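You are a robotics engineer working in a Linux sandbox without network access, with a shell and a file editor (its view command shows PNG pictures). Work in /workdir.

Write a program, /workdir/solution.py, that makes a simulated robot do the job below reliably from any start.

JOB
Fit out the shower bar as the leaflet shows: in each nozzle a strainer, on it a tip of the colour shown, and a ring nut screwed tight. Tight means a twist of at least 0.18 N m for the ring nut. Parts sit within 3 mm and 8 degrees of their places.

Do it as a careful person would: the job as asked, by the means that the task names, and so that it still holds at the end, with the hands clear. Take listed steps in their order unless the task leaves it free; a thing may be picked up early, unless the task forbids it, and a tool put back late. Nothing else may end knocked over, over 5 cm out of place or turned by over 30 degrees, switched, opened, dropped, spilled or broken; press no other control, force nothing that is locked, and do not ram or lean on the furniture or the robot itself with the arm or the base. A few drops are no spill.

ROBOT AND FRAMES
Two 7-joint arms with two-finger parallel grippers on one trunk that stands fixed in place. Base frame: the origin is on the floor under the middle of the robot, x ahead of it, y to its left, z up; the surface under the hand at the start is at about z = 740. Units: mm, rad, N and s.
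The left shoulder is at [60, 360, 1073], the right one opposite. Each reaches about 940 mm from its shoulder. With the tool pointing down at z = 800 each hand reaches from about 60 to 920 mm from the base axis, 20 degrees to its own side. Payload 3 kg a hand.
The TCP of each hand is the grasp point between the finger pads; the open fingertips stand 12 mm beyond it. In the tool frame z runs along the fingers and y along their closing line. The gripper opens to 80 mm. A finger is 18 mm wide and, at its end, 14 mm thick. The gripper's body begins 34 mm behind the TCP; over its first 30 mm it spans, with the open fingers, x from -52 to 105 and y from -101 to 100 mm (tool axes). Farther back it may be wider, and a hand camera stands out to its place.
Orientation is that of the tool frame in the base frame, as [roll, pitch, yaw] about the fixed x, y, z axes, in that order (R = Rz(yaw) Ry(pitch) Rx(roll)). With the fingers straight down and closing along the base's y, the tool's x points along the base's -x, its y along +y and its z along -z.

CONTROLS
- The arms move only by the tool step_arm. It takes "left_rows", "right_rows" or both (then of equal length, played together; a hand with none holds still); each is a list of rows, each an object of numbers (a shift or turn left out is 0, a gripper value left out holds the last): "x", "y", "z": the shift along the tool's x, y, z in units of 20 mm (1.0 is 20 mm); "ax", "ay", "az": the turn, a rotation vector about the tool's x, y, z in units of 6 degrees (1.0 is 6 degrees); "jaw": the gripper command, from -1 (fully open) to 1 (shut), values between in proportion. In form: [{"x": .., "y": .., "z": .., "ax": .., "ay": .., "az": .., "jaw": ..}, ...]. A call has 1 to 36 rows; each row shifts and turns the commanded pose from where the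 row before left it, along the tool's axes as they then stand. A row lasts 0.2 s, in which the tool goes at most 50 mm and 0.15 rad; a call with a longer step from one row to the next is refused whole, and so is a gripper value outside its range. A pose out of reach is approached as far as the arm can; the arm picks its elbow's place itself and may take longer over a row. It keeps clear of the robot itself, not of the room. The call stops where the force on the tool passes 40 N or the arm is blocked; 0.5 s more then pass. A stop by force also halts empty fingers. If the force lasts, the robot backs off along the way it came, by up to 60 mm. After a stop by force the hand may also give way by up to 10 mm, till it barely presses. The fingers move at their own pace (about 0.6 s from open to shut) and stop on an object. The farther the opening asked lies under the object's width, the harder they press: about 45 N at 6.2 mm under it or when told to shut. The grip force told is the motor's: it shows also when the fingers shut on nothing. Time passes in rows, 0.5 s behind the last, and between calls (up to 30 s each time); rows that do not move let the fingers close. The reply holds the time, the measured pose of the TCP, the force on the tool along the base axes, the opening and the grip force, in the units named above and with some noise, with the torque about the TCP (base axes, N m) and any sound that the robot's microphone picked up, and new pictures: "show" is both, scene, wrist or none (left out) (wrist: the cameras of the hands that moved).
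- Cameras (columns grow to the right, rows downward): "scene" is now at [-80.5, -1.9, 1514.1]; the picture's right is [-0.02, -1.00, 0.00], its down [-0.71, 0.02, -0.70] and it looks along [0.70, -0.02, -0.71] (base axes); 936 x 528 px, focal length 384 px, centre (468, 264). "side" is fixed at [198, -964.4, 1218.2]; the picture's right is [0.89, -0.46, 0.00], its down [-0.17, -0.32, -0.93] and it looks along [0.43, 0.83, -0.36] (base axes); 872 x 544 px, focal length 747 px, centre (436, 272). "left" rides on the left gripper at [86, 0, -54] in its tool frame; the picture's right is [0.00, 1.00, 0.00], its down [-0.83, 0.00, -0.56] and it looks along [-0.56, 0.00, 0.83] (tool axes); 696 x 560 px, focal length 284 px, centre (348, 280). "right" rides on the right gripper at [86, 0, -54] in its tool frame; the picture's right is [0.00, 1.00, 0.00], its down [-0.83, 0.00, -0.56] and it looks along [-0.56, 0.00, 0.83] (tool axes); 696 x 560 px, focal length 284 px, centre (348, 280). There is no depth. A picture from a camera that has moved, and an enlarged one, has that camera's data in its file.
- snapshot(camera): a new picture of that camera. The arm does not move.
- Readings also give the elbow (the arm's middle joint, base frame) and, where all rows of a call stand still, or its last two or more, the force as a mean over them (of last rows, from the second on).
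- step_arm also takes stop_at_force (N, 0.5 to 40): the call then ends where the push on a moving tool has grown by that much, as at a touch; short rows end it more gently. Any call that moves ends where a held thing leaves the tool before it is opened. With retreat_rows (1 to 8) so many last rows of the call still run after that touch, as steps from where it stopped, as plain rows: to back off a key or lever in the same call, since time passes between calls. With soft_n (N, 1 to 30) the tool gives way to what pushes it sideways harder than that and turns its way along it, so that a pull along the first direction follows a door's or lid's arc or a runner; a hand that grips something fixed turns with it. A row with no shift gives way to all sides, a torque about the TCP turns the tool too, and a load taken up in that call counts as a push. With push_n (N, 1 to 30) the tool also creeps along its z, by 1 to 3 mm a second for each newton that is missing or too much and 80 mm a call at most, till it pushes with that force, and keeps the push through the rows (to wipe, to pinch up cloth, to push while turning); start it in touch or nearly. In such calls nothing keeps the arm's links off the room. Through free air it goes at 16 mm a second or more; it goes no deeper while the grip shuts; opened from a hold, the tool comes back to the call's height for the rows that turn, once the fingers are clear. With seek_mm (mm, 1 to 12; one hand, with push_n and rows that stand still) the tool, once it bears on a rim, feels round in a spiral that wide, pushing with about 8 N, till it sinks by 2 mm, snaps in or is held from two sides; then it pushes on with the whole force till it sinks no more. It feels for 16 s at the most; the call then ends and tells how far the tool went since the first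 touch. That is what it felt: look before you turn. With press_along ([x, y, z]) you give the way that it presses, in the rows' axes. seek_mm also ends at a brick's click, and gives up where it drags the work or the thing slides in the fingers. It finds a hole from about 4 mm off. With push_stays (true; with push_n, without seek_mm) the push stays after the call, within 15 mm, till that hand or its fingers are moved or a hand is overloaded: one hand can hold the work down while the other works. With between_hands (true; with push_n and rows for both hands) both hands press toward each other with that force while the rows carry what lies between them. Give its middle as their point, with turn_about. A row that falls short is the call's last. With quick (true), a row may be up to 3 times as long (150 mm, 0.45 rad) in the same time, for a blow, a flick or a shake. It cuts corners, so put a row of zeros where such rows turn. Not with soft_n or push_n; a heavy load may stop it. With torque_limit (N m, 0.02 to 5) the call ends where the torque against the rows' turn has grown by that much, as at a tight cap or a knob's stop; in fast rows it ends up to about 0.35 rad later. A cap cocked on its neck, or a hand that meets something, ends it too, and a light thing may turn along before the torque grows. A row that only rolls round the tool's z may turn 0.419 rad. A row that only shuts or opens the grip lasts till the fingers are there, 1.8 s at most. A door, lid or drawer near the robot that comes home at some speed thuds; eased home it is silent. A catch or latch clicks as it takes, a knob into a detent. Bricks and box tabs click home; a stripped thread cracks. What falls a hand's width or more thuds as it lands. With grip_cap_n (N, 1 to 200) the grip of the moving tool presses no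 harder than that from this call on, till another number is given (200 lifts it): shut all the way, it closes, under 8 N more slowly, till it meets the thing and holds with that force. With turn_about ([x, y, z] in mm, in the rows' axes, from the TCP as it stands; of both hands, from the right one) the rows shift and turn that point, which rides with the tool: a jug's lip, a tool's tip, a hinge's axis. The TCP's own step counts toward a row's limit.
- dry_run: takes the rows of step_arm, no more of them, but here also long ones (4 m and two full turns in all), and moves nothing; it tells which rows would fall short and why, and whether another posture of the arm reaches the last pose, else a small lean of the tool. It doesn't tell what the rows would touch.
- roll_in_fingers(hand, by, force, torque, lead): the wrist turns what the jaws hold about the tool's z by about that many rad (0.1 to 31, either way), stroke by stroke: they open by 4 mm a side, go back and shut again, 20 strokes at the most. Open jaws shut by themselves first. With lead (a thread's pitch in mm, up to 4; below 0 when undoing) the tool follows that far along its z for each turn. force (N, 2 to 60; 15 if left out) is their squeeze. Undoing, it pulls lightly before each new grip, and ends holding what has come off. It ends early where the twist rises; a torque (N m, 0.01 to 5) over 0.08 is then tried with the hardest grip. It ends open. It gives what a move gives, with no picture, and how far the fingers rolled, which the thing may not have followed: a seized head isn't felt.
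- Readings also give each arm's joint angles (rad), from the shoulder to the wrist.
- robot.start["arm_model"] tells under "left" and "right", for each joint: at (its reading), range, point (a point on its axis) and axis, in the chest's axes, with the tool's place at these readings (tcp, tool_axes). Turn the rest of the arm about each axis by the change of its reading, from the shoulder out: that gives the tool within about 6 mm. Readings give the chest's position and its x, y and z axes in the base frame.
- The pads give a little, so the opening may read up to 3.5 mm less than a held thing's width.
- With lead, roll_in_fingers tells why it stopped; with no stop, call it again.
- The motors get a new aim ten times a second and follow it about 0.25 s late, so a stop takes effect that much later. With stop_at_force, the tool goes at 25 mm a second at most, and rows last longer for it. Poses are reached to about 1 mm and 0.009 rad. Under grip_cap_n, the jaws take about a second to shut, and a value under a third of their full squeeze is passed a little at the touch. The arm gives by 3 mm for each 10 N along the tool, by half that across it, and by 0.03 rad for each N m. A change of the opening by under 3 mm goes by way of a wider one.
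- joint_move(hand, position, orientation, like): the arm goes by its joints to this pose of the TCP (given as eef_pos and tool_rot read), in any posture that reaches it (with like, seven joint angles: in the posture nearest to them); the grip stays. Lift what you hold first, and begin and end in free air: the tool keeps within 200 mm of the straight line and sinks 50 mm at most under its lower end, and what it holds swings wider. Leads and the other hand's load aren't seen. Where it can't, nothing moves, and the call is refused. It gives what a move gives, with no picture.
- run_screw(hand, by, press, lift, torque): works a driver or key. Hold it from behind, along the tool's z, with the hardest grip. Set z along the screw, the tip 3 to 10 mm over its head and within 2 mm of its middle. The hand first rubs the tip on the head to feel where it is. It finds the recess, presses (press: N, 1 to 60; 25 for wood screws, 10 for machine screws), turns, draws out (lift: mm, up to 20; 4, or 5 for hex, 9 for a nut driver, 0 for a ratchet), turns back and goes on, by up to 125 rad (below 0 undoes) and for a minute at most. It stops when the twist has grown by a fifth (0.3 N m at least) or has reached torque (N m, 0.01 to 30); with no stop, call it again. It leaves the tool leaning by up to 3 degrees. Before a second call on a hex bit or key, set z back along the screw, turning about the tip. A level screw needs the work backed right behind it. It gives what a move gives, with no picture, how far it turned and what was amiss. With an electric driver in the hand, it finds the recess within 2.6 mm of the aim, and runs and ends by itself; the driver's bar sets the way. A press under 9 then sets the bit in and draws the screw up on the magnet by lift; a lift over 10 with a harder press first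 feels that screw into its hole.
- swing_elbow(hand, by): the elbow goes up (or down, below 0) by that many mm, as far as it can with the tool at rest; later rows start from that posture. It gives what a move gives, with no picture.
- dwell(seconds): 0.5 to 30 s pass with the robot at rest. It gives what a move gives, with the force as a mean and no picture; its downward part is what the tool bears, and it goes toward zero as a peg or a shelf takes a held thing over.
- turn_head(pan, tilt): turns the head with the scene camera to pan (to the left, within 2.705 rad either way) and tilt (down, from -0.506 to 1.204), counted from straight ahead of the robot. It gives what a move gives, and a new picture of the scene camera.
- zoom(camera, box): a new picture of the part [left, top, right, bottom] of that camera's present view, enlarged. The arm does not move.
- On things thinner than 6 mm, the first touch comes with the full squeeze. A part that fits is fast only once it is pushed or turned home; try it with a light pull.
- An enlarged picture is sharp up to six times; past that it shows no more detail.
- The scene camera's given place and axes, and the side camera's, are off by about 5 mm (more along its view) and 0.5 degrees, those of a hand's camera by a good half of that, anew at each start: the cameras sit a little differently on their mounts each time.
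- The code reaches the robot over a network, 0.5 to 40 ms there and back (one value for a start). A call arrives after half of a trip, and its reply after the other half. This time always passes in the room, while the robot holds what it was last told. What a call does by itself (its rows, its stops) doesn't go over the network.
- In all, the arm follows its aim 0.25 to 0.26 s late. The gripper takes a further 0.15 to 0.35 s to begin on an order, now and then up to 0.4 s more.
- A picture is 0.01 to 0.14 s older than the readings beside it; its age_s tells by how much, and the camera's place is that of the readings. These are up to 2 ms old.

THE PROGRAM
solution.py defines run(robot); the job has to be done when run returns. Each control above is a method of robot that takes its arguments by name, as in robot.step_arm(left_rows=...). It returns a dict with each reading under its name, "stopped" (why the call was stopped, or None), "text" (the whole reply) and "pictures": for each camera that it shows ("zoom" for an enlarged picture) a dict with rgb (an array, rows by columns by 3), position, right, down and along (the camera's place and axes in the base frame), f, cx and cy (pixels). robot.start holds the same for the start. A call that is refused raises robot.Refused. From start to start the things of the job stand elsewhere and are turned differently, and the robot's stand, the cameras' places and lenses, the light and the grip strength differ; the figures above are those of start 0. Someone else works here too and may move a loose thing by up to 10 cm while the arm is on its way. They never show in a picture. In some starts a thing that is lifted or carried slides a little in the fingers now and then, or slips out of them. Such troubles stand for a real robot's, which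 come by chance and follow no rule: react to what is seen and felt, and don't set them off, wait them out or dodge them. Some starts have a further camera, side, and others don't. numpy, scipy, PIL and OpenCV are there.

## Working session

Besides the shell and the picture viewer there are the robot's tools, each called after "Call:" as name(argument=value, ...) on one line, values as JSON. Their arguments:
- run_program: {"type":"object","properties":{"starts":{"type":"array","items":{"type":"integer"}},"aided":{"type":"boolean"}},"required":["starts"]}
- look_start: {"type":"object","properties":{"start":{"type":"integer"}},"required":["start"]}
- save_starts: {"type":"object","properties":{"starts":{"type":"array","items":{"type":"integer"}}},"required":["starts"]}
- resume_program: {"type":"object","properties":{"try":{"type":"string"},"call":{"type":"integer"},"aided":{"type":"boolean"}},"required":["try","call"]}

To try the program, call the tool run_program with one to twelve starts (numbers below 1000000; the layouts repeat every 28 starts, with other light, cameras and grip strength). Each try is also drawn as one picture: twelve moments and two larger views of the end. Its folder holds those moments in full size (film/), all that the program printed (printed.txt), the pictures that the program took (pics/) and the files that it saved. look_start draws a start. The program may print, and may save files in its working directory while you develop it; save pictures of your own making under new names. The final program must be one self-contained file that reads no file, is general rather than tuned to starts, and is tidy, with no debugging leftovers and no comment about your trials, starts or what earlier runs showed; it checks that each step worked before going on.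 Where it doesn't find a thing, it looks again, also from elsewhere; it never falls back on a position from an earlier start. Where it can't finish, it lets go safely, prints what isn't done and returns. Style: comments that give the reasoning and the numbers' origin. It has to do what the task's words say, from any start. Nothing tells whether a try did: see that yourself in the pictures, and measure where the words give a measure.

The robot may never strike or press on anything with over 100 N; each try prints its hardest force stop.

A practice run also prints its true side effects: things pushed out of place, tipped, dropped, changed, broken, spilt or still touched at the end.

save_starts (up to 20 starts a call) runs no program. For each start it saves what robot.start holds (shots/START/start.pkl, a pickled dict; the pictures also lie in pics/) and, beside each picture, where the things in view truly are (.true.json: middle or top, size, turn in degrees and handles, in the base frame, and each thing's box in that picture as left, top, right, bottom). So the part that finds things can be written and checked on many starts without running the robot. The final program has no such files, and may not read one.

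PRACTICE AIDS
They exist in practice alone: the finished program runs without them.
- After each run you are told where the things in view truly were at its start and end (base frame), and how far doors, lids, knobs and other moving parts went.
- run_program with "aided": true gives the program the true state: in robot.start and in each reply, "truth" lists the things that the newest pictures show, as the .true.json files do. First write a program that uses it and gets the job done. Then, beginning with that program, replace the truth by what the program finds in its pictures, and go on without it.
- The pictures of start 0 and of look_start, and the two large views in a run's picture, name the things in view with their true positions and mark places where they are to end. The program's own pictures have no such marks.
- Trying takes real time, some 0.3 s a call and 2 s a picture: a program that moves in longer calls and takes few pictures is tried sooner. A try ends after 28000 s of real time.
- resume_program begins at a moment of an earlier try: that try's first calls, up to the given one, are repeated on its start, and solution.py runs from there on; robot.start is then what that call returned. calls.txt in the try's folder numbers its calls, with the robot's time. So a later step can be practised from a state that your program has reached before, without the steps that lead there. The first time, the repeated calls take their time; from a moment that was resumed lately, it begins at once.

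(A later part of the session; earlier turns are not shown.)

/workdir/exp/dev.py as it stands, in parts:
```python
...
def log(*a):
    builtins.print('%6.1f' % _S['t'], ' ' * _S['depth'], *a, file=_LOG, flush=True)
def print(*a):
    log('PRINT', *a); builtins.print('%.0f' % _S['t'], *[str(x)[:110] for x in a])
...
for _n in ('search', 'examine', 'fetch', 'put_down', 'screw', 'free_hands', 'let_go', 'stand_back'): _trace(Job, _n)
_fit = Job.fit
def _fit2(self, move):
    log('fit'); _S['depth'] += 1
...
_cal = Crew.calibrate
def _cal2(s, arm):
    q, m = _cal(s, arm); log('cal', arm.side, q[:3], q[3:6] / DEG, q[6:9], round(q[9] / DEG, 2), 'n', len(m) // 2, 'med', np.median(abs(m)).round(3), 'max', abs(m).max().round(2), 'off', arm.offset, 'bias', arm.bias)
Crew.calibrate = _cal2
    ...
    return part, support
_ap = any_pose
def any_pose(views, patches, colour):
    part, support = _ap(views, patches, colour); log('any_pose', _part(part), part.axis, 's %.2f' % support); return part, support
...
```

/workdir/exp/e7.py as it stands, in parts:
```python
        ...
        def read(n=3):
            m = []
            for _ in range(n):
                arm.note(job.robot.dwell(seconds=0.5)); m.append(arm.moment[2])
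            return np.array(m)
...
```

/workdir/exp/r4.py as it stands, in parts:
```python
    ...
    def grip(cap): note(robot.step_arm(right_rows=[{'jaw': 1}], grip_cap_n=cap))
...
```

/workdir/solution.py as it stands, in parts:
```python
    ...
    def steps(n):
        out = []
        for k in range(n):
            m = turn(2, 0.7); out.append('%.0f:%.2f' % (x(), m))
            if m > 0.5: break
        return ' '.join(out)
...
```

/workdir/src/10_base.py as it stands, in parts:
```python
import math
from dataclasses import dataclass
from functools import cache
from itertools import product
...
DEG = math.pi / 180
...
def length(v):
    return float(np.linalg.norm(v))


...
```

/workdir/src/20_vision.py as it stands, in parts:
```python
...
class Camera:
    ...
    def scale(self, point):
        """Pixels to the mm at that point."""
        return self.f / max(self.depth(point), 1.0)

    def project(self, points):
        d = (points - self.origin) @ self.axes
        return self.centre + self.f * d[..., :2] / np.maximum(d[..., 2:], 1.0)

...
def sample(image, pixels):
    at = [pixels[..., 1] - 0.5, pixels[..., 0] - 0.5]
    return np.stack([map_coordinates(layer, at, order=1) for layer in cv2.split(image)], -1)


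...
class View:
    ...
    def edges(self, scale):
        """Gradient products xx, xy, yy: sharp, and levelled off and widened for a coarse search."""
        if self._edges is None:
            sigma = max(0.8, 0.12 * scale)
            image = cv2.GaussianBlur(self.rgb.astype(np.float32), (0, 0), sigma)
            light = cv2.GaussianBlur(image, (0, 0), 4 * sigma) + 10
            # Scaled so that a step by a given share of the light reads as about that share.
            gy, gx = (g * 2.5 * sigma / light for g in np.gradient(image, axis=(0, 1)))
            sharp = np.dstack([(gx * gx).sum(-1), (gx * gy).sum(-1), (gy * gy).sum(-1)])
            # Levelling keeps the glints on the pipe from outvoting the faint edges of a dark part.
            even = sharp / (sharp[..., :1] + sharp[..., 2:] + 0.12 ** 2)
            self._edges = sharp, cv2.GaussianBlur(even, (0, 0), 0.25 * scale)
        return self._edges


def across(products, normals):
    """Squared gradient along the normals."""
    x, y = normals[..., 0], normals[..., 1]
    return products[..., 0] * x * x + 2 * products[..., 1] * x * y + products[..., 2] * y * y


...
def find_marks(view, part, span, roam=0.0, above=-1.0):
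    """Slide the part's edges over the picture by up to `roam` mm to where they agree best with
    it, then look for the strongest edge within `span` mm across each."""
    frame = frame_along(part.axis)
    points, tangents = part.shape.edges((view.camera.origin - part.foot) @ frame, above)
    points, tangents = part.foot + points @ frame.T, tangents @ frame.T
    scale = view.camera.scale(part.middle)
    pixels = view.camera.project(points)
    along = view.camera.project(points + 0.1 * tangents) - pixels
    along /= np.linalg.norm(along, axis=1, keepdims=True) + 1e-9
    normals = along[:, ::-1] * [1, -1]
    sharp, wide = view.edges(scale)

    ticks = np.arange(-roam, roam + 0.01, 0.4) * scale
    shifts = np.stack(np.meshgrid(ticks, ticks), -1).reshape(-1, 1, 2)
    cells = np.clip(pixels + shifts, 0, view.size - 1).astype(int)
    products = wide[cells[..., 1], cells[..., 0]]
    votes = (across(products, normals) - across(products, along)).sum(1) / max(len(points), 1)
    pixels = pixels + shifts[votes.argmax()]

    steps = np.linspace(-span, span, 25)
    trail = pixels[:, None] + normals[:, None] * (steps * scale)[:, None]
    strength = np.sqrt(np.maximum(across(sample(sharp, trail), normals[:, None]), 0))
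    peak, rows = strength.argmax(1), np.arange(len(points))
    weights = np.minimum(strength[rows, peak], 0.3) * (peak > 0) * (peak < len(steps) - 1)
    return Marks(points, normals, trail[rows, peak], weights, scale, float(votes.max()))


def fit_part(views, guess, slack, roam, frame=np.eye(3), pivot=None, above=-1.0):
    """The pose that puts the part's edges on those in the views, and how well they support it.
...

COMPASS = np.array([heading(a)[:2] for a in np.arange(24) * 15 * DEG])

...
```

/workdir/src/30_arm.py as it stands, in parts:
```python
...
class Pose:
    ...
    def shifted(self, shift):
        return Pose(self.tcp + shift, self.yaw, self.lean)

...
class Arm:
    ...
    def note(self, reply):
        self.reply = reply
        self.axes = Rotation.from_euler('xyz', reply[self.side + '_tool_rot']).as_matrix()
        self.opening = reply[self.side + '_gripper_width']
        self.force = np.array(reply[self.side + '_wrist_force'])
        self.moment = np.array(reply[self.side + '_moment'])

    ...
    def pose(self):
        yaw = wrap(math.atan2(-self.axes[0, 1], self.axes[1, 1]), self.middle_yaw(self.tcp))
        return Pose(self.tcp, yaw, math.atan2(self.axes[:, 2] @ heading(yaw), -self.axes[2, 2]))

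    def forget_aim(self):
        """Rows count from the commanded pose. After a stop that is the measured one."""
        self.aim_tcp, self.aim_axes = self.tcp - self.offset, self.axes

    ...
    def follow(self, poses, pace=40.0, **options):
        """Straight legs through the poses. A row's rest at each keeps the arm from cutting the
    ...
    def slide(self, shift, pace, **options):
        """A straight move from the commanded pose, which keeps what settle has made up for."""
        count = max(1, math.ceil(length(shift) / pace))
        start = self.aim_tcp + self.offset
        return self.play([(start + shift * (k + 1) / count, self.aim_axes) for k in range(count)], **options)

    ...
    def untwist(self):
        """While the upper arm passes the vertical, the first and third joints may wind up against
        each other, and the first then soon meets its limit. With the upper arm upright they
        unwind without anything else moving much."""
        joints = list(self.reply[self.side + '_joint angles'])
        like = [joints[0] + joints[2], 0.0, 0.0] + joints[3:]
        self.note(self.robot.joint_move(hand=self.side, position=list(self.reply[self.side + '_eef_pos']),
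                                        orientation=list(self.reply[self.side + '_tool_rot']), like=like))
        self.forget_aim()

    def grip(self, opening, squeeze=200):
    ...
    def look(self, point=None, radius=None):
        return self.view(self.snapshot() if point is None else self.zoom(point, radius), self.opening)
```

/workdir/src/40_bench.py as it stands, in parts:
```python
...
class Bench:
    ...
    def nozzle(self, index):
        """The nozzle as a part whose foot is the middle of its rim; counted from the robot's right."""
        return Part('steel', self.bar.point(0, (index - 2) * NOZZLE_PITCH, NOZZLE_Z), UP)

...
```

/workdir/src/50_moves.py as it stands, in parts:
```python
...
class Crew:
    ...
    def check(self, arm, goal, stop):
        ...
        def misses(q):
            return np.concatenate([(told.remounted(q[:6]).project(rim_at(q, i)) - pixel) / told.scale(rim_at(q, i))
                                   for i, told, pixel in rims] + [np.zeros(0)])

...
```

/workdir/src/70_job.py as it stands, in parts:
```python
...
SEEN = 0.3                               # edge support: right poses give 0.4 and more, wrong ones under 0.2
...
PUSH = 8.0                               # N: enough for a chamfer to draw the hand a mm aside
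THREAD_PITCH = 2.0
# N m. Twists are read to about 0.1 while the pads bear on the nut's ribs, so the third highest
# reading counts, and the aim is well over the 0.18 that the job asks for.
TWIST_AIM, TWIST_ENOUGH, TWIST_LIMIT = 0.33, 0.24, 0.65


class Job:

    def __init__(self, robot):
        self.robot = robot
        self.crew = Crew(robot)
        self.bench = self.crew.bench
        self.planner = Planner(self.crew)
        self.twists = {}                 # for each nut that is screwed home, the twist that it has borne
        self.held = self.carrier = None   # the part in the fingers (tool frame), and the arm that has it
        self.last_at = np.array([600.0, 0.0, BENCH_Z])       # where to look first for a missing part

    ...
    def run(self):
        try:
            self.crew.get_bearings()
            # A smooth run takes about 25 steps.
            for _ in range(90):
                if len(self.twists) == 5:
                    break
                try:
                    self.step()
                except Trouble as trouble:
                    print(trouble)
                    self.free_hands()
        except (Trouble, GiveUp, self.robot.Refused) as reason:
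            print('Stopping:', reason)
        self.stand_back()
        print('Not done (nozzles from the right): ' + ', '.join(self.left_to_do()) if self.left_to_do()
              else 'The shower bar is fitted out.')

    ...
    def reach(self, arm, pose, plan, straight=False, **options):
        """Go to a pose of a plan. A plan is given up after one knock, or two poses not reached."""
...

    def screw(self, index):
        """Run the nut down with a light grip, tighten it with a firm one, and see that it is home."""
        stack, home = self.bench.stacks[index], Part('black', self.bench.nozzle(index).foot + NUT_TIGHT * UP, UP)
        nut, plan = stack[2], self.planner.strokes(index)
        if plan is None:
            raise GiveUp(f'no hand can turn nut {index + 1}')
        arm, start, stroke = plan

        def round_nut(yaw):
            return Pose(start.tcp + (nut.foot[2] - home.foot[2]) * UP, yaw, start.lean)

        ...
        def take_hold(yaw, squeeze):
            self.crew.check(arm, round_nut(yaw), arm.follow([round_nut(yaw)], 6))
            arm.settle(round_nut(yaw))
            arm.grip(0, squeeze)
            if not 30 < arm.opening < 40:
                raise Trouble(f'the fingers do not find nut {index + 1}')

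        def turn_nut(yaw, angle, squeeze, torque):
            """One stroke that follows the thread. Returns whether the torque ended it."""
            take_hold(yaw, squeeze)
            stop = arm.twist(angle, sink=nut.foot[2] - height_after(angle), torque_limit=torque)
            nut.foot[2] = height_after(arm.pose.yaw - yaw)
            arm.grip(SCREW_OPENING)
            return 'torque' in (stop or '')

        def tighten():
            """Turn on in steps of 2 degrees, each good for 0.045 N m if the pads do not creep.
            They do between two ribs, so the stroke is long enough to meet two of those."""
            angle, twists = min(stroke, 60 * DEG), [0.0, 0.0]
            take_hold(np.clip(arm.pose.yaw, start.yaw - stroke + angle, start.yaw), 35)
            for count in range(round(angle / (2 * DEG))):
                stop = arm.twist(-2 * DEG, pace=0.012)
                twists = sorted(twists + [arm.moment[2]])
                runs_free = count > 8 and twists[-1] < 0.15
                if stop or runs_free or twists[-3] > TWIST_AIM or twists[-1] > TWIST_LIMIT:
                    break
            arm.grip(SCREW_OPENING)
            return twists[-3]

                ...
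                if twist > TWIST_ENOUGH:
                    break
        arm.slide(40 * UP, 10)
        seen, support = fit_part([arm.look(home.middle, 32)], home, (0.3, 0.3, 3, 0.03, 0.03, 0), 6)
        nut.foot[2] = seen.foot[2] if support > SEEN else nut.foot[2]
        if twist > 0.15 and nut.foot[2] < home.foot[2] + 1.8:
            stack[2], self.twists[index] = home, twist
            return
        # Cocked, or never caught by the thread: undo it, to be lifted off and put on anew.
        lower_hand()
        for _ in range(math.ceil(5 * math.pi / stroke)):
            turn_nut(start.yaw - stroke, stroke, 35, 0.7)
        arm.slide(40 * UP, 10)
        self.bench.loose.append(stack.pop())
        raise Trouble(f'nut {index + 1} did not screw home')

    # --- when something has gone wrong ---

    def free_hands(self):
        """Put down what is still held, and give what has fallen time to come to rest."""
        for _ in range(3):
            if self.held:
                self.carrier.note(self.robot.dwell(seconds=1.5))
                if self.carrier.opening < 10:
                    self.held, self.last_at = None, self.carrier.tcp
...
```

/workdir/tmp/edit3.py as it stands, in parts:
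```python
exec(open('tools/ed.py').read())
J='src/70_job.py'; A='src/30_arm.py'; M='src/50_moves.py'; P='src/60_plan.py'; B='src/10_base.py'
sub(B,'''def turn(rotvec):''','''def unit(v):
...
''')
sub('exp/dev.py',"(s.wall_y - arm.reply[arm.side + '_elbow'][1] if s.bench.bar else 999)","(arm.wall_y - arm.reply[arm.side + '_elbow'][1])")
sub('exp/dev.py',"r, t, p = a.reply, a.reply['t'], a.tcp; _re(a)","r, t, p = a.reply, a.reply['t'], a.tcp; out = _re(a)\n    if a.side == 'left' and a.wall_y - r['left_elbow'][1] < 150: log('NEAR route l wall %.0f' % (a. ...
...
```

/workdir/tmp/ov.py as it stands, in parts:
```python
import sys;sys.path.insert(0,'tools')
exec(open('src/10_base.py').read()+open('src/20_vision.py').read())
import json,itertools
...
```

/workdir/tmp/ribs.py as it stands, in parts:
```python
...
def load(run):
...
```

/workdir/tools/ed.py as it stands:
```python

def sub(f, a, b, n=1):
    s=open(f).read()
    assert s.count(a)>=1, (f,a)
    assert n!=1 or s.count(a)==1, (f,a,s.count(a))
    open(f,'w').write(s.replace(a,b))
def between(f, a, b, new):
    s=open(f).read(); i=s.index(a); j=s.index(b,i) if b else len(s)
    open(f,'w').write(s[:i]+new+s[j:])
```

```bash
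cd /workdir && cat src/50_moves.py; cat exp/drop.py exp/e8.py; cat tools/summ.py
```

```text
# ---------------------------------------------------------------------------------------------
# Getting about and getting one's bearings
# ---------------------------------------------------------------------------------------------

CRUISE_Z = NOZZLE_Z + 31 + 13            # the top of a fitted tip, and room to spare


class Trouble(Exception):
    """A step did not go as planned. The job looks again and plans anew."""


class GiveUp(Exception):
    """There is no safe way to go on."""


def is_knock(stop):
    return bool(stop) and ('blocked' in stop or 'limit' in stop)


class Crew:
    """The two arms at the bench. One works while the other waits out of its way."""

    def __init__(self, robot):
        self.robot = robot
        self.arms = [Arm(robot, 'right'), Arm(robot, 'left')]
        self.bench = Bench()
        self.knocks = 0

    @staticmethod
    def parking(arm):
        """Out to the side with the upper arm upright, and with the left hand 50 mm off the wall."""
        return Pose(np.array([530.0, min(480.0 * arm.sign, arm.wall_y - 150), 980.0]))

    def spare_room(self, arm, pose):
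        """The arm's spare reach, or less where it comes near the parked one."""
        other = self.arms[arm is self.arms[0]]
        return min(arm.spare_reach(pose), length((pose.tcp - self.parking(other).tcp) * LEVEL) - 280)

    def is_parked(self, arm):
        return arm is None or length(arm.tcp - self.parking(arm).tcp) < 20

    def park(self, arm):
        if not self.is_parked(arm):
            self.route(arm, self.parking(arm))
        if arm.shoulder_twist > 1.0:
            arm.untwist()

    def travel(self, arm, goal, **options):
        self.park(self.arms[arm is self.arms[0]])
        if arm.shoulder_twist > 1.9:
            self.route(arm, self.parking(arm), **options)
            arm.untwist()
        self.route(arm, goal, **options)

    @staticmethod
    def lifted(pose, skin):
        """The pose, raised if need be till the hand and its load pass over all but the leaflet."""
        return pose.shifted(UP * max(0.0, CRUISE_Z - pose.carry(skin)[:, 2].min()))

    def route(self, arm, goal, skin=None, opening=None):
        """Straight up, across, and straight down to the goal. Where the way across would graze
        the leaflet or the wall or leave the arm's reach, it is taken nearer to the robot. For a
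        big turn the hand stands upright, so that the last joint alone makes it."""
        skin = hand_skin(round(max(arm.opening, opening or 0))) if skin is None else skin
        start, end = self.lifted(arm.pose, skin), self.lifted(goal, skin)
        tall = [block for block in self.bench.blocks() if block.slope or block.top > CRUISE_Z] if self.bench.bar else []
        room = min(12, clearance(start, skin, tall) - 1, clearance(end, skin, tall) - 1)
        reach = min(0, arm.spare_reach(start), arm.spare_reach(end))
        big_turn = abs(end.yaw - start.yaw) > 45 * DEG and max(abs(start.lean), abs(end.lean)) > 22 * DEG

        def corner(pose, pull, upright):
            tcp = pose.tcp
            if pull:
                pull = min(pull, length((tcp - arm.shoulder) * LEVEL) - 480)
                tcp = at_height(tcp - pull * heading(arm.azimuth(tcp)), max(start.tcp[2], end.tcp[2]))
            return self.lifted(Pose(tcp, pose.yaw, 0.0 if upright else pose.lean), skin)

        def flaw(step):
            low = shortfall(step.carry(skin)[:, 2].min(), CRUISE_Z - 6)
            return shortfall(arm.spare_reach(step), reach) + 10 * (low + shortfall(clearance(step, skin, tall), room))

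        least = math.inf
        for upright, pull in product((big_turn, not big_turn), range(0, 401, 50)):
            way = [start, corner(start, pull, upright), corner(end, pull, upright), end]
            worst = max(flaw(step) for a, b in zip(way, way[1:]) for step in a.steps_to(b, 40))
            if worst < least:
                least, corners = worst, way
            if worst == 0:
                break
        # The fingers change their opening only once they are up and clear.
        if opening is not None and abs(opening - arm.opening) > 3:
            stop = arm.follow([start]) or arm.follow(corners[1:] + [goal], opening=opening)
        else:
            stop = arm.follow(corners + [goal])
        self.check(arm, goal, stop)

    def check(self, arm, goal, stop):
        self.knocks += is_knock(stop)
        if self.knocks > 3 and is_knock(stop):
            raise GiveUp('the arms keep meeting things that were not seen')
        if stop:
            raise Trouble(stop)
        if length(arm.tcp - goal.tcp) > 8 or length(rotvec(goal.axes @ arm.axes.T)) > 0.04:
            raise Trouble(f'the {arm.side} arm does not reach its pose')

    def hover(self, arm, point, height, turned=0.0, lean=0.0):
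        """Take the open hand that high over the point, or as near to that as it can go. `turned`
        counts from the arm's own direction. Returns False if there is no such place."""
        skin, blocks, azimuth = hand_skin(80), self.bench.blocks(), arm.azimuth(point)
        for out in sorted(range(-375, 200, 15), key=abs):
            pose = Pose(point + out * heading(azimuth) + (height + max(0, -out / 3)) * UP, azimuth + turned, lean)
            if self.spare_room(arm, pose) > 10 and clearance(pose, skin, blocks) > 15:
                self.travel(arm, pose, opening=80)
                return True
        return False

    def nearest_arm(self, point):
        return min(self.arms, key=lambda arm: length(point - arm.shoulder))

    # --- the first look round ---

    def get_bearings(self):
        """Find the fixtures and the parts, and set both hand cameras true on the way."""
        pictures = []
        for x, y in ((600, 230), (540, 150), (700, 180)):
            for arm in self.arms:
                self.route(arm, Pose(np.array([x, y * arm.sign, 1060.0])), opening=80)
                pictures.append((arm, arm.snapshot()))
                if len(pictures) <= 2:
                    arm.wood = wood_tint(arm.view(pictures[-1][1], 80))
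            views = [arm.view(picture, 80) for arm, picture in pictures]
            self.bench.find_bar(views)
            if self.bench.bar and self.bench.find_leaflet_and_holder(views):
                break
        if not self.bench.bar:
            raise GiveUp('the shower bar is not to be seen')
        for arm in self.arms:
            arm.wall_y = self.bench.bar.centre[1] + WALL_Y
        for arm in self.arms:
            self.calibrate(arm)
        views = [arm.view(picture, 80) for arm, picture in pictures]
        self.bench.find_leaflet_and_holder(views)
        for view in views:
            self.bench.update(view)

    def calibrate(self, arm):
        """Find how the camera sits on the hand, and just where the bar is.

        The camera is some 3 mm and 0.3 degrees off its told place, and a tip has under 1 mm of
        play. Seen with the hand turned and leant both ways, from near and far, the nozzles' rims
        stay in one place only if the mount is right.
        """
        bar, own = self.bench.bar, 2 + arm.sign
        rims = []                        # (nozzle, camera as told, pixel of the rim's middle)
        slack = np.array([3, 3, 3, 0.01, 0.01, 0.01, 20, 20, 4, 0.1])

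        def rim_at(q, index):
            return Fixture(bar.centre + q[6:9], bar.angle + q[9]).point(0, (index - 2) * NOZZLE_PITCH, NOZZLE_Z + q[8])

        def misses(q):
            return np.concatenate([(told.remounted(q[:6]).project(rim_at(q, i)) - pixel) / told.scale(rim_at(q, i))
                                   for i, told, pixel in rims] + [np.zeros(0)])

        q = np.zeros(10)
        for height, turned, lean in ((170, 0, 0), (50, 0, 0), (60, 80, -20), (70, 80, 20), (70, -80, 20), (60, -80, -20)):
            if not self.hover(arm, rim_at(q, own), height, turned * DEG, lean * DEG):
                continue
            roam = 14 if height > 100 else 7
            for index in range(5) if height > 100 else (own, own + arm.sign):
                picture = arm.zoom(rim_at(q, index), 18 + roam)
                view = arm.view(picture, arm.opening)
                rim, support = fit_part([view], Part('steel', rim_at(q, index), UP), (20, 20, 3, 0, 0, 0), roam)
                if support > 0.3:
                    rims.append((index, arm.told_camera(picture), view.camera.project(rim.foot)))
            q = least_squares(lambda q: np.append(misses(q), 0.1 * q / slack), q, x_scale=slack,
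                              loss='soft_l1', f_scale=0.3).x
            arm.mount = q[:6]
        if len(rims) < 9 or np.median(abs(misses(q))) > 0.3:
            raise GiveUp(f'the {arm.side} camera does not see the nozzles clearly')
        # The first arm says where the bar is; the other's figures are shifted to agree with it.
        if arm is self.arms[0]:
            self.bench.bar = Fixture(at_height(rim_at(q, 2), BENCH_Z), bar.angle + q[9])
        arm.offset = arm.offset + self.bench.nozzle(own).foot - rim_at(q, own)
        return q, misses(q)


def wood_tint(view):
    """Wood fills most of the bench's near half, so the median there is its tint."""
    x, y = np.meshgrid(np.arange(450, 800, 10.0), np.arange(-450, 400, 10.0))
    points = np.stack([x, y, np.full_like(x, BENCH_Z)], -1).reshape(-1, 3)
    return np.median(sample(view.tint, view.camera.project(points[view.shows(points)])), 0)


# deliberate drops, to practise the recovery
def _drop_hook(job):
    seed = int(abs(job.robot.start['left_eef_pos'][0]) * 10) + DROP_SEED
    rng = np.random.default_rng(seed)
    todo = {sh: set(rng.choice(5, n, replace=False).tolist()) for sh, n in ((STRAINER, 1), (TIP, 1), (NUT, 1))}
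    count = {STRAINER: -1, TIP: -1, NUT: -1}
    fit, step = job.fit, job.robot.step_arm
    armed = []
    def fit2(move):
        count[move.part.shape] += 1
        if count[move.part.shape] in todo[move.part.shape]: armed.append(move.arm.side)
        return fit(move)
    job.fit = fit2
    class Proxy:
        def __getattr__(self, name): return getattr(job.robot, name)
        def step_arm(self, **k):
            rows = k.get(armed[0] + '_rows') if armed else None
            if rows and len(rows) > 5:
                armed.pop()
                i = int(rng.integers(0, len(rows) - 4))
                rows[i]['jaw'] = -0.3
                rows += [dict() for _ in range(4)][:36 - len(rows)]
                rows[min(i + 5, len(rows) - 1)]['jaw'] = 1
                log('DROP at row', i, 'of', len(rows))
            return step(**k)
    for arm in job.crew.arms: arm.robot = Proxy()
DROP_SEED = 7
HOOKS.append(_drop_hook)


# two nozzles only; wind the shoulder up on purpose
LEAFLET[:] = [('green', (1, 3), 0), ('red', (1, 3), 1), ('black', (1, 3), 2)]
Job.is_awkward = lambda s, p: False
def _short_hook(job):
    step = job.step; done = []
    def step2():
        if len(job.twists) == 2: raise GiveUp('enough')
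        step()
    job.step = step2
HOOKS.append(_short_hook)
import sys,re,glob
for d in sys.argv[1:]:
    L=open(d+'/log.txt').read().split('\n')
    fits=[];cur=None;low=[];out=[]
    for l in L:
        w=l.split()
        if len(w)<2: continue
        if w[1]=='fetch': col=w[4]; 
        if w[1]=='fit': cur=[col,0]; fits.append(cur)
        if w[1] in('screw','fetch'): cur=None
        if cur and w[1]=='play' and ("stop_at_force': 4.0" in l or "stop_at_force': 8.0" in l or "PUSH" in l): cur[1]+=1
        m=re.search(r'#(\d+) (\w+) (\w+) .* s (-?[\d.]+)',l)
        if m and float(m[4])<0.36 and ' t17' not in l and ' t180' not in l: low.append('#%s %s %s %s'%(m[1],m[2],m[3],m[4]))
        if w[1] in('PRINT',) or 'Traceback' in l: out.append(l.strip()[:90])
    cnt=lambda k:sum(1 for l in L if len(l.split())>1 and l.split()[1]==k)
    ey=[float(m[1]) for l in L for m in [re.search(r'route l.* wall (-?\d+)',l)] if m]
    print(d,'| tries',''.join('%s%d '%(c[:3],n) for c,n in fits if n!=1),'| fetch',cnt('fetch'),'examine',cnt('examine'),'search',cnt('search'),'put',cnt('put_down'),'screw',cnt('screw'),'swing',cnt('swing'),'elbow-wall',min(ey,default=0))
    print('   low:',', '.join(low[:14]), '...' if len(low)>14 else '')
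    for o in out[:8]: print('   ',o)
```

```bash
cd /workdir && cp -r src tmp/src_bak6 && python3 - <<'E'
exec(open('tools/ed.py').read())
V='src/20_vision.py'; J='src/70_job.py'
sub(V,'''            # Levelling keeps the glints on the pipe from outvoting the faint edges of a dark part.
            even = sharp / (sharp[..., :1] + sharp[..., 2:] + 0.12 ** 2)
            self._edges = sharp, cv2.GaussianBlur(even, (0, 0), 0.25 * scale)
        return self._edges

''','''            self._edges = sharp, cv2.GaussianBlur(levelled(sharp), (0, 0), 0.25 * scale)
        return self._edges


def levelled(products):
    """Keeps the glints on the pipe from outvoting the faint edges of a dark part."""
    return products / (products[..., :1] + products[..., 2:] + 0.12 ** 2)


def tangents_and_normals(pixels, next_pixels):
    along = next_pixels - pixels
    along /= np.linalg.norm(along, axis=1, keepdims=True) + 1e-9
    return along, along[:, ::-1] * [1, -1]

''')
sub(V,'''    along = view.camera.project(points + 0.1 * tangents) - pixels
    along /= np.linalg.norm(along, axis=1, keepdims=True) + 1e-9
    normals = along[:, ::-1] * [1, -1]
''','''    along, normals = tangents_and_normals(pixels, view.camera.project(points + 0.1 * tangents))
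''')
sub(V,'''COMPASS = np''','''def rib_angle(view, nut):
    """How an upright nut is turned, to about a degree, as far as its twelve like ribs tell that.
    Their wavy outline is tried at each angle, along the near side of the foot and round the top."""
    products = levelled(view.edges(view.camera.scale(nut.middle))[0])
    x, y, _ = view.camera.origin - nut.foot
    around = math.atan2(y, x) + np.append(np.arange(-70, 70, 2), np.arange(-140, 140, 2)) * DEG
    heights = np.repeat([0.7, 23.6], [70, 140])

    def outline(at, angle):
        r = 17.7 + 0.63 * np.cos(12 * (at - angle))
        return view.camera.project(nut.foot + np.stack([r * np.cos(at), r * np.sin(at), heights], 1))

    def support(angle):
        pixels = outline(around, angle)
        along, normals = tangents_and_normals(pixels, outline(around + 0.002, angle))
        found = sample(products, pixels)
        return (across(found, normals) - across(found, along)).sum()

    return max(np.arange(30) * DEG, key=support)


COMPASS = np''')
sub(J,'''THREAD_PITCH = 2.0
# N m. Twists are read to about 0.1 while the pads bear on the nut's ribs, so the third highest
# reading counts, and the aim is well over the 0.18 that the job asks for.
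TWIST_AIM, TWIST_ENOUGH, TWIST_LIMIT = 0.33, 0.24, 0.65
''','''THREAD_PITCH = 2.0
# N m. Twists are read to about 0.1 while the pads bear on the nut's ribs, so the third highest
# reading counts, and the aim is well over the 0.18 that the job asks for.
TWIST_AIM, TWIST_ENOUGH, TWIST_LIMIT = 0.33, 0.24, 0.65
# A nut meets its seat two whole turns after it was put on, so its ribs then stand as they did at
# first. From there the twist grows by about 0.02 N m a degree. A nut that bears a twist without
# having gone this far past its seat has merely snagged.
PAST_SEAT = (12 * DEG, 27 * DEG)
''')
sub(J,'''        self.twists = {}                 # for each nut that is screwed home, the twist that it has borne
''','''        self.first_ribs = {}             # for each nut on a nozzle, how it stood before it was turned
        self.twists = {}                 # for each nut that is screwed home, the twist that it has borne
''')
between(J,'''        def tighten():''','''        # Cocked, or never caught''','''        def tighten(aim):
            """Ease the nut off its seat, which frees it if it has snagged, and turn it on in steps
            of 2 degrees. The pads creep between two ribs, so there is room to meet two of those."""
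            back = min(30 * DEG, stroke / 3)
            onward = min(60 * DEG, stroke - back)
            take_hold(np.clip(arm.pose.yaw, start.yaw - stroke + onward, start.yaw - back), 35)
            arm.twist(back, pace=0.05)
            arm.twist(-back * 2 / 3, pace=0.05)
            twists = [0.0, 0.0]
            for count in range(round((back / 3 + onward) / (2 * DEG))):
                stop = arm.twist(-2 * DEG, pace=0.012)
                twists = sorted(twists + [arm.moment[2]])
                runs_free = count > 15 and twists[-1] < 0.15
                if stop or runs_free or twists[-3] > aim or twists[-1] > TWIST_LIMIT:
                    break
            arm.grip(SCREW_OPENING)
            return twists[-3]

        def run_down():
            """Running free the nut takes about 0.02 N m. At 15 N the pads slip at about 0.3 N m, so
            meeting the seat at speed does no harm. Two turns should do; three and a half may."""
            for _ in range(math.ceil(7 * math.pi / stroke)):
                if turn_nut(start.yaw, -stroke, 15, 0.14) and (twist := tighten(TWIST_AIM)) > 0.15:
                    return twist
            return tighten(TWIST_AIM)

        def look_at_nut():
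            """From over the nut: note its height, and return the angle of its ribs."""
            self.reach(arm, start.shifted(35 * UP), start, opening=SCREW_OPENING)
            view = arm.look(nut.middle, 32)
            seen, support = fit_part([view], nut, (0.5, 0.5, 3, 0.03, 0.03, 0), 6)
            seen = seen if support > SEEN else nut
            nut.foot[2] = seen.foot[2]
            return rib_angle(view, seen)

        def lower_hand():
            self.crew.check(arm, round_nut(start.yaw), arm.follow([round_nut(start.yaw)], 6, stop_at_force=8))

        first_ribs, twist = self.first_ribs.setdefault(index, look_at_nut()), 0.0
        for attempt in range(4):
            lower_hand()
            twist = max(twist, tighten(TWIST_AIM + 0.04 * attempt) if attempt else run_down())
            arm.slide(40 * UP, 10)
            past = (first_ribs - look_at_nut()) % (30 * DEG)
            is_down = twist > 0.15 and nut.foot[2] < home.foot[2] + 1.8
            if not is_down or (twist > TWIST_ENOUGH and PAST_SEAT[0] < past < PAST_SEAT[1]):
                break
        del self.first_ribs[index]
        if is_down:
            stack[2], self.twists[index] = home, twist
            return
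''')
print(open(J).read().split('    def screw(')[1].split('# --- when')[0])
E
```

```text
self, index):
        """Run the nut down with a light grip, tighten it with a firm one, and see that it is home."""
        stack, home = self.bench.stacks[index], Part('black', self.bench.nozzle(index).foot + NUT_TIGHT * UP, UP)
        nut, plan = stack[2], self.planner.strokes(index)
        if plan is None:
            raise GiveUp(f'no hand can turn nut {index + 1}')
        arm, start, stroke = plan

        def round_nut(yaw):
            return Pose(start.tcp + (nut.foot[2] - home.foot[2]) * UP, yaw, start.lean)

        def height_after(angle):
            return np.clip(nut.foot[2] + THREAD_PITCH * angle / (2 * math.pi), home.foot[2], NOZZLE_Z + SEAT[NUT])

        def take_hold(yaw, squeeze):
            self.crew.check(arm, round_nut(yaw), arm.follow([round_nut(yaw)], 6))
            arm.settle(round_nut(yaw))
            arm.grip(0, squeeze)
            if not 30 < arm.opening < 40:
                raise Trouble(f'the fingers do not find nut {index + 1}')

        def turn_nut(yaw, angle, squeeze, torque):
            """One stroke that follows the thread. Returns whether the torque ended it."""
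            take_hold(yaw, squeeze)
            stop = arm.twist(angle, sink=nut.foot[2] - height_after(angle), torque_limit=torque)
            nut.foot[2] = height_after(arm.pose.yaw - yaw)
            arm.grip(SCREW_OPENING)
            return 'torque' in (stop or '')

        def tighten(aim):
            """Ease the nut off its seat, which frees it if it has snagged, and turn it on in steps
            of 2 degrees. The pads creep between two ribs, so there is room to meet two of those."""
            back = min(30 * DEG, stroke / 3)
            onward = min(60 * DEG, stroke - back)
            take_hold(np.clip(arm.pose.yaw, start.yaw - stroke + onward, start.yaw - back), 35)
            arm.twist(back, pace=0.05)
            arm.twist(-back * 2 / 3, pace=0.05)
            twists = [0.0, 0.0]
            for count in range(round((back / 3 + onward) / (2 * DEG))):
                stop = arm.twist(-2 * DEG, pace=0.012)
                twists = sorted(twists + [arm.moment[2]])
                runs_free = count > 15 and twists[-1] < 0.15
                if stop or runs_free or twists[-3] > aim or twists[-1] > TWIST_LIMIT:
                    break
            arm.grip(SCREW_OPENING)
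            return twists[-3]

        def run_down():
            """Running free the nut takes about 0.02 N m. At 15 N the pads slip at about 0.3 N m, so
            meeting the seat at speed does no harm. Two turns should do; three and a half may."""
            for _ in range(math.ceil(7 * math.pi / stroke)):
                if turn_nut(start.yaw, -stroke, 15, 0.14) and (twist := tighten(TWIST_AIM)) > 0.15:
                    return twist
            return tighten(TWIST_AIM)

        def look_at_nut():
            """From over the nut: note its height, and return the angle of its ribs."""
            self.reach(arm, start.shifted(35 * UP), start, opening=SCREW_OPENING)
            view = arm.look(nut.middle, 32)
            seen, support = fit_part([view], nut, (0.5, 0.5, 3, 0.03, 0.03, 0), 6)
            seen = seen if support > SEEN else nut
            nut.foot[2] = seen.foot[2]
            return rib_angle(view, seen)

        def lower_hand():
            self.crew.check(arm, round_nut(start.yaw), arm.follow([round_nut(start.yaw)], 6, stop_at_force=8))

        first_ribs, twist = self.first_ribs.setdefault(index, look_at_nut()), 0.0
        for attempt in range(4):
            lower_hand()
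            twist = max(twist, tighten(TWIST_AIM + 0.04 * attempt) if attempt else run_down())
            arm.slide(40 * UP, 10)
            past = (first_ribs - look_at_nut()) % (30 * DEG)
            is_down = twist > 0.15 and nut.foot[2] < home.foot[2] + 1.8
            if not is_down or (twist > TWIST_ENOUGH and PAST_SEAT[0] < past < PAST_SEAT[1]):
                break
        del self.first_ribs[index]
        if is_down:
            stack[2], self.twists[index] = home, twist
            return
        # Cocked, or never caught by the thread: undo it, to be lifted off and put on anew.
        lower_hand()
        for _ in range(math.ceil(5 * math.pi / stroke)):
            turn_nut(start.yaw - stroke, stroke, 35, 0.7)
        arm.slide(40 * UP, 10)
        self.bench.loose.append(stack.pop())
        raise Trouble(f'nut {index + 1} did not screw home')

    
```

```bash
cd /workdir && python3 - <<'E'
exec(open('tools/ed.py').read())
J='src/70_job.py'
between(J,'''        first_ribs, twist = self.first_ribs''','''        # Cocked, or never caught''','''        first_ribs, twist = self.first_ribs.setdefault(index, look_at_nut()), 0.0
        for attempt in range(4):
            lower_hand()
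            twist = tighten(TWIST_AIM + 0.04 * attempt) if twist > TWIST_FELT else run_down()
            arm.slide(40 * UP, 10)
            past = (first_ribs - look_at_nut()) % (30 * DEG)
            is_down = nut.foot[2] < home.foot[2] + 1.5
            if not is_down or (twist > TWIST_ENOUGH and PAST_SEAT[0] < past < PAST_SEAT[1]):
                break
        del self.first_ribs[index]
        if is_down:
            stack[2], self.twists[index] = home, twist
            return
''')
sub(J,"TWIST_AIM, TWIST_ENOUGH, TWIST_LIMIT = 0.33, 0.24, 0.65","TWIST_FELT, TWIST_ENOUGH, TWIST_AIM, TWIST_LIMIT = 0.15, 0.24, 0.33, 0.65")
sub(J,"runs_free = count > 15 and twists[-1] < 0.15","runs_free = count > 15 and twists[-1] < TWIST_FELT")
sub(J,"if turn_nut(start.yaw, -stroke, 15, 0.14) and (twist := tighten(TWIST_AIM)) > 0.15:","if turn_nut(start.yaw, -stroke, 15, 0.14) and (twist := tighten(TWIST_AIM)) > TWIST_FELT:")
sub('exp/dev.py',"_ap = any_pose\n","""_ra = rib_angle
def rib_angle(view, nut):
    a = _ra(view, nut)
    near = [x['yaw'] for x in _S['truth'] or [] if x['name'] == 'ring nut' and length(x['centre'] - nut.middle) < 20]
    log('RIBS %.0f' % (a / DEG), 'true', *near, 'err', *[(a / DEG - y + 15) % 30 - 15 for y in near], 'z %.1f' % nut.foot[2]); return a
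_ap = any_pose
""")
E
cat > tmp/ribs4.py <<'E'
import sys; sys.path.insert(0,'tmp')
from ribs import *
D = sum((load(f'runs/020_start{s}') for s in (1, 28, 29, 57)), [])
truth = [86, 66, 55, 55, -16, -16, -161, 179, 86, 69, 55, 38, 86, 68, 56, 36]
print([round((rib_angle(v, p) / DEG - t + 15) % 30 - 15) for (_, v, p), t in zip(D, truth)])
for run in sorted(glob.glob('runs/01[679]_start*')):
    first = {}; out = []; zs = []
    for who, v, p in load(run):
        k = round(p.foot[1] / 20); k = next((j for j in first if abs(j - k) <= 1), k)
        if who == 'fit': first[k] = rib_angle(v, p)
        elif k in first: out.append(round((first[k] - rib_angle(v, p)) / DEG % 30)); zs.append(round(p.foot[2] - 798.7, 1))
    print(run, out, [float(z) for z in zs])
E
python3 tmp/ribs4.py; grep -h "play [0-9]* {'torque_limit': 0.14" runs/01[67]_start*/log.txt | awk '{print $3}' | sort -n | uniq -c
```

```text
[2, 0, 0, 0, 1, 0, -1, 0, 0, 0, -1, 1, 1, 0, 0, 0]
runs/016_start0 [12, 13, 13, 13, 13] [0.1, -0.3, 0.1, -0.2, -0.5]
runs/016_start1 [2, 18, 16, 13, 0] [-0.1, 0.3, -0.4, -0.6, 0.0]
runs/016_start10 [0, 15, 15, 13, 16] [0.3, -0.4, -0.3, -0.5, -0.5]
runs/016_start5 [11, 14, 13, 16, 15] [-0.2, -0.1, -0.1, 0.4, -0.5]
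runs/016_start8 [14, 14, 14, 16, 17] [0.1, -0.1, -0.2, -0.2, -0.2]
runs/016_start9 [13, 11, 14, 16, 15] [-0.2, -0.1, -0.3, -0.2, -0.5]
runs/017_start30 [] []
runs/017_start31 [15, 14, 13, 12, 14] [-0.2, 0.0, -0.4, -0.6, 0.7]
runs/017_start32 [15, 15, 12, 15, 15] [-0.3, -0.4, -0.2, 0.3, -0.2]
runs/017_start34 [13, 15, 14, 17, 14] [-0.4, 0.1, -0.3, 0.3, 0.1]
runs/017_start35 [0, 13, 15, 14, 15] [-0.8, 1.0, 0.7, -0.3, -0.1]
runs/017_start39 [15, 13, 15, 0, 14] [-0.3, -0.1, 0.1, 0.1, 0.3]
runs/017_start40 [16, 14, 14, 0, 15] [-0.1, -0.5, -0.1, -0.3, -0.2]
runs/017_start41 [13, 17, 12, 16, 17] [-0.3, -0.1, 0.1, 0.5, -0.8]
runs/019_start1 [2, 0] [0.2, -0.3]
runs/019_start33 [17, 20] [0.0, -0.5]
runs/019_start58 [19, 17] [-0.4, -0.3]
runs/019_start62 [18, 21] [-0.9, 0.1]
      7 14
     12 17
    187 35
```

```bash
cd /workdir && python3 - <<'E'
exec(open('tools/ed.py').read())
B='src/10_base.py'; J='src/70_job.py'; M='src/50_moves.py'; A='src/30_arm.py'
s=open(B).read()
open(B,'w').write('''"""Fit out the shower bar: in each of its five nozzles a strainer, on that a tip, and a ring nut.

Everything is found with the two hand cameras. Wide pictures give the bar, the leaflet, the holder
and the loose parts by their colours. Enlarged ones give a part's pose to a few tenths of a mm, by
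laying the edges of its known shape on them. The nozzles' rims, seen from several sides, serve to
set the cameras true.

The job then goes step by step in the leaflet's order, each step planned from what has been seen
last. A part is looked at before it is gripped, again in the fingers, and once more on its nozzle.
One that has been moved or has fallen is looked for, stood up if need be, and fitted afresh. A nut
counts as tight when it is down, has borne the twist, and is seen to have turned past its seat.
"""

'''+s.replace("import math\n","import math\nfrom contextlib import suppress\n",1))
sub(M,"        return q, misses(q)\n","")
sub(A,'''        self.note(self.robot.joint_move(hand=self.side, position=list(self.reply[self.side + '_eef_pos']),
                                        orientation=list(self.reply[self.side + '_tool_rot']), like=like))
        self.forget_aim()
''','''        with suppress(self.robot.Refused):       # then nothing has moved, and the arm works on as it is
            self.note(self.robot.joint_move(hand=self.side, position=list(self.reply[self.side + '_eef_pos']),
                                            orientation=list(self.reply[self.side + '_tool_rot']), like=like))
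            self.forget_aim()
''')
sub(J,'''            # A smooth run takes about 25 steps.
''','''            # Fifteen parts and five nuts to turn make 20 steps; the rest is for mishaps.
''')
sub(J,'''        except (Trouble, GiveUp, self.robot.Refused) as reason:
            print('Stopping:', reason)
''','''        except Exception as reason:      # whatever ends the work, the hands are freed and taken away
            print('Stopping:', reason)
''')
D='exp/dev.py'
sub(D,"q, m = _cal(s, arm); log('cal', arm.side, q[:3], q[3:6] / DEG, q[6:9], round(q[9] / DEG, 2), 'n', len(m) // 2, 'med', np.median(abs(m)).round(3), 'max', abs(m).max().round(2), 'off', arm.offset, 'bias', arm.bias)",
 "_cal(s, arm); log('cal', arm.side, arm.mount[:3], arm.mount[3:] / DEG, 'off', arm.offset, 'bias', arm.bias)")
sub(D,"_fit = Job.fit\n","""def _tb(cls, name):
    f = getattr(cls, name)
    def g(*a):
        try: return f(*a)
        except (Trouble, GiveUp): raise
        except Exception: log(traceback.format_exc()); raise
    setattr(cls, name, g)
_tb(Job, 'step'); _tb(Crew, 'get_bearings')
_fit = Job.fit
""")
E
cat src/*.py > tmp/final.py && python3 -m pyflakes tmp/final.py 2>&1 | head; awk 'length>120' tmp/final.py | wc -l;  awk 'length>124' tmp/final.py; wc -l tmp/final.py; cat src/*.py exp/dev.py exp/drop.py > solution.py; python3 -c "exec(open('solution.py').read())" && rm -f log.txt; nproc
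```

```text
python3.13: No module named pyflakes
6
    swept([(-27, -105), (-19, -60), (-17.5, -37), (-15, -34.5), (15, -34.5), (17.5, -37), (19, -60), (27, -105)], -101, 101),
        fitted = [Block(at, 0, (0, 0), NOZZLE_Z + height, radius) for at in nozzles for height, radius in ((31, 9), (21, 19))]
1917 tmp/final.py
2
```

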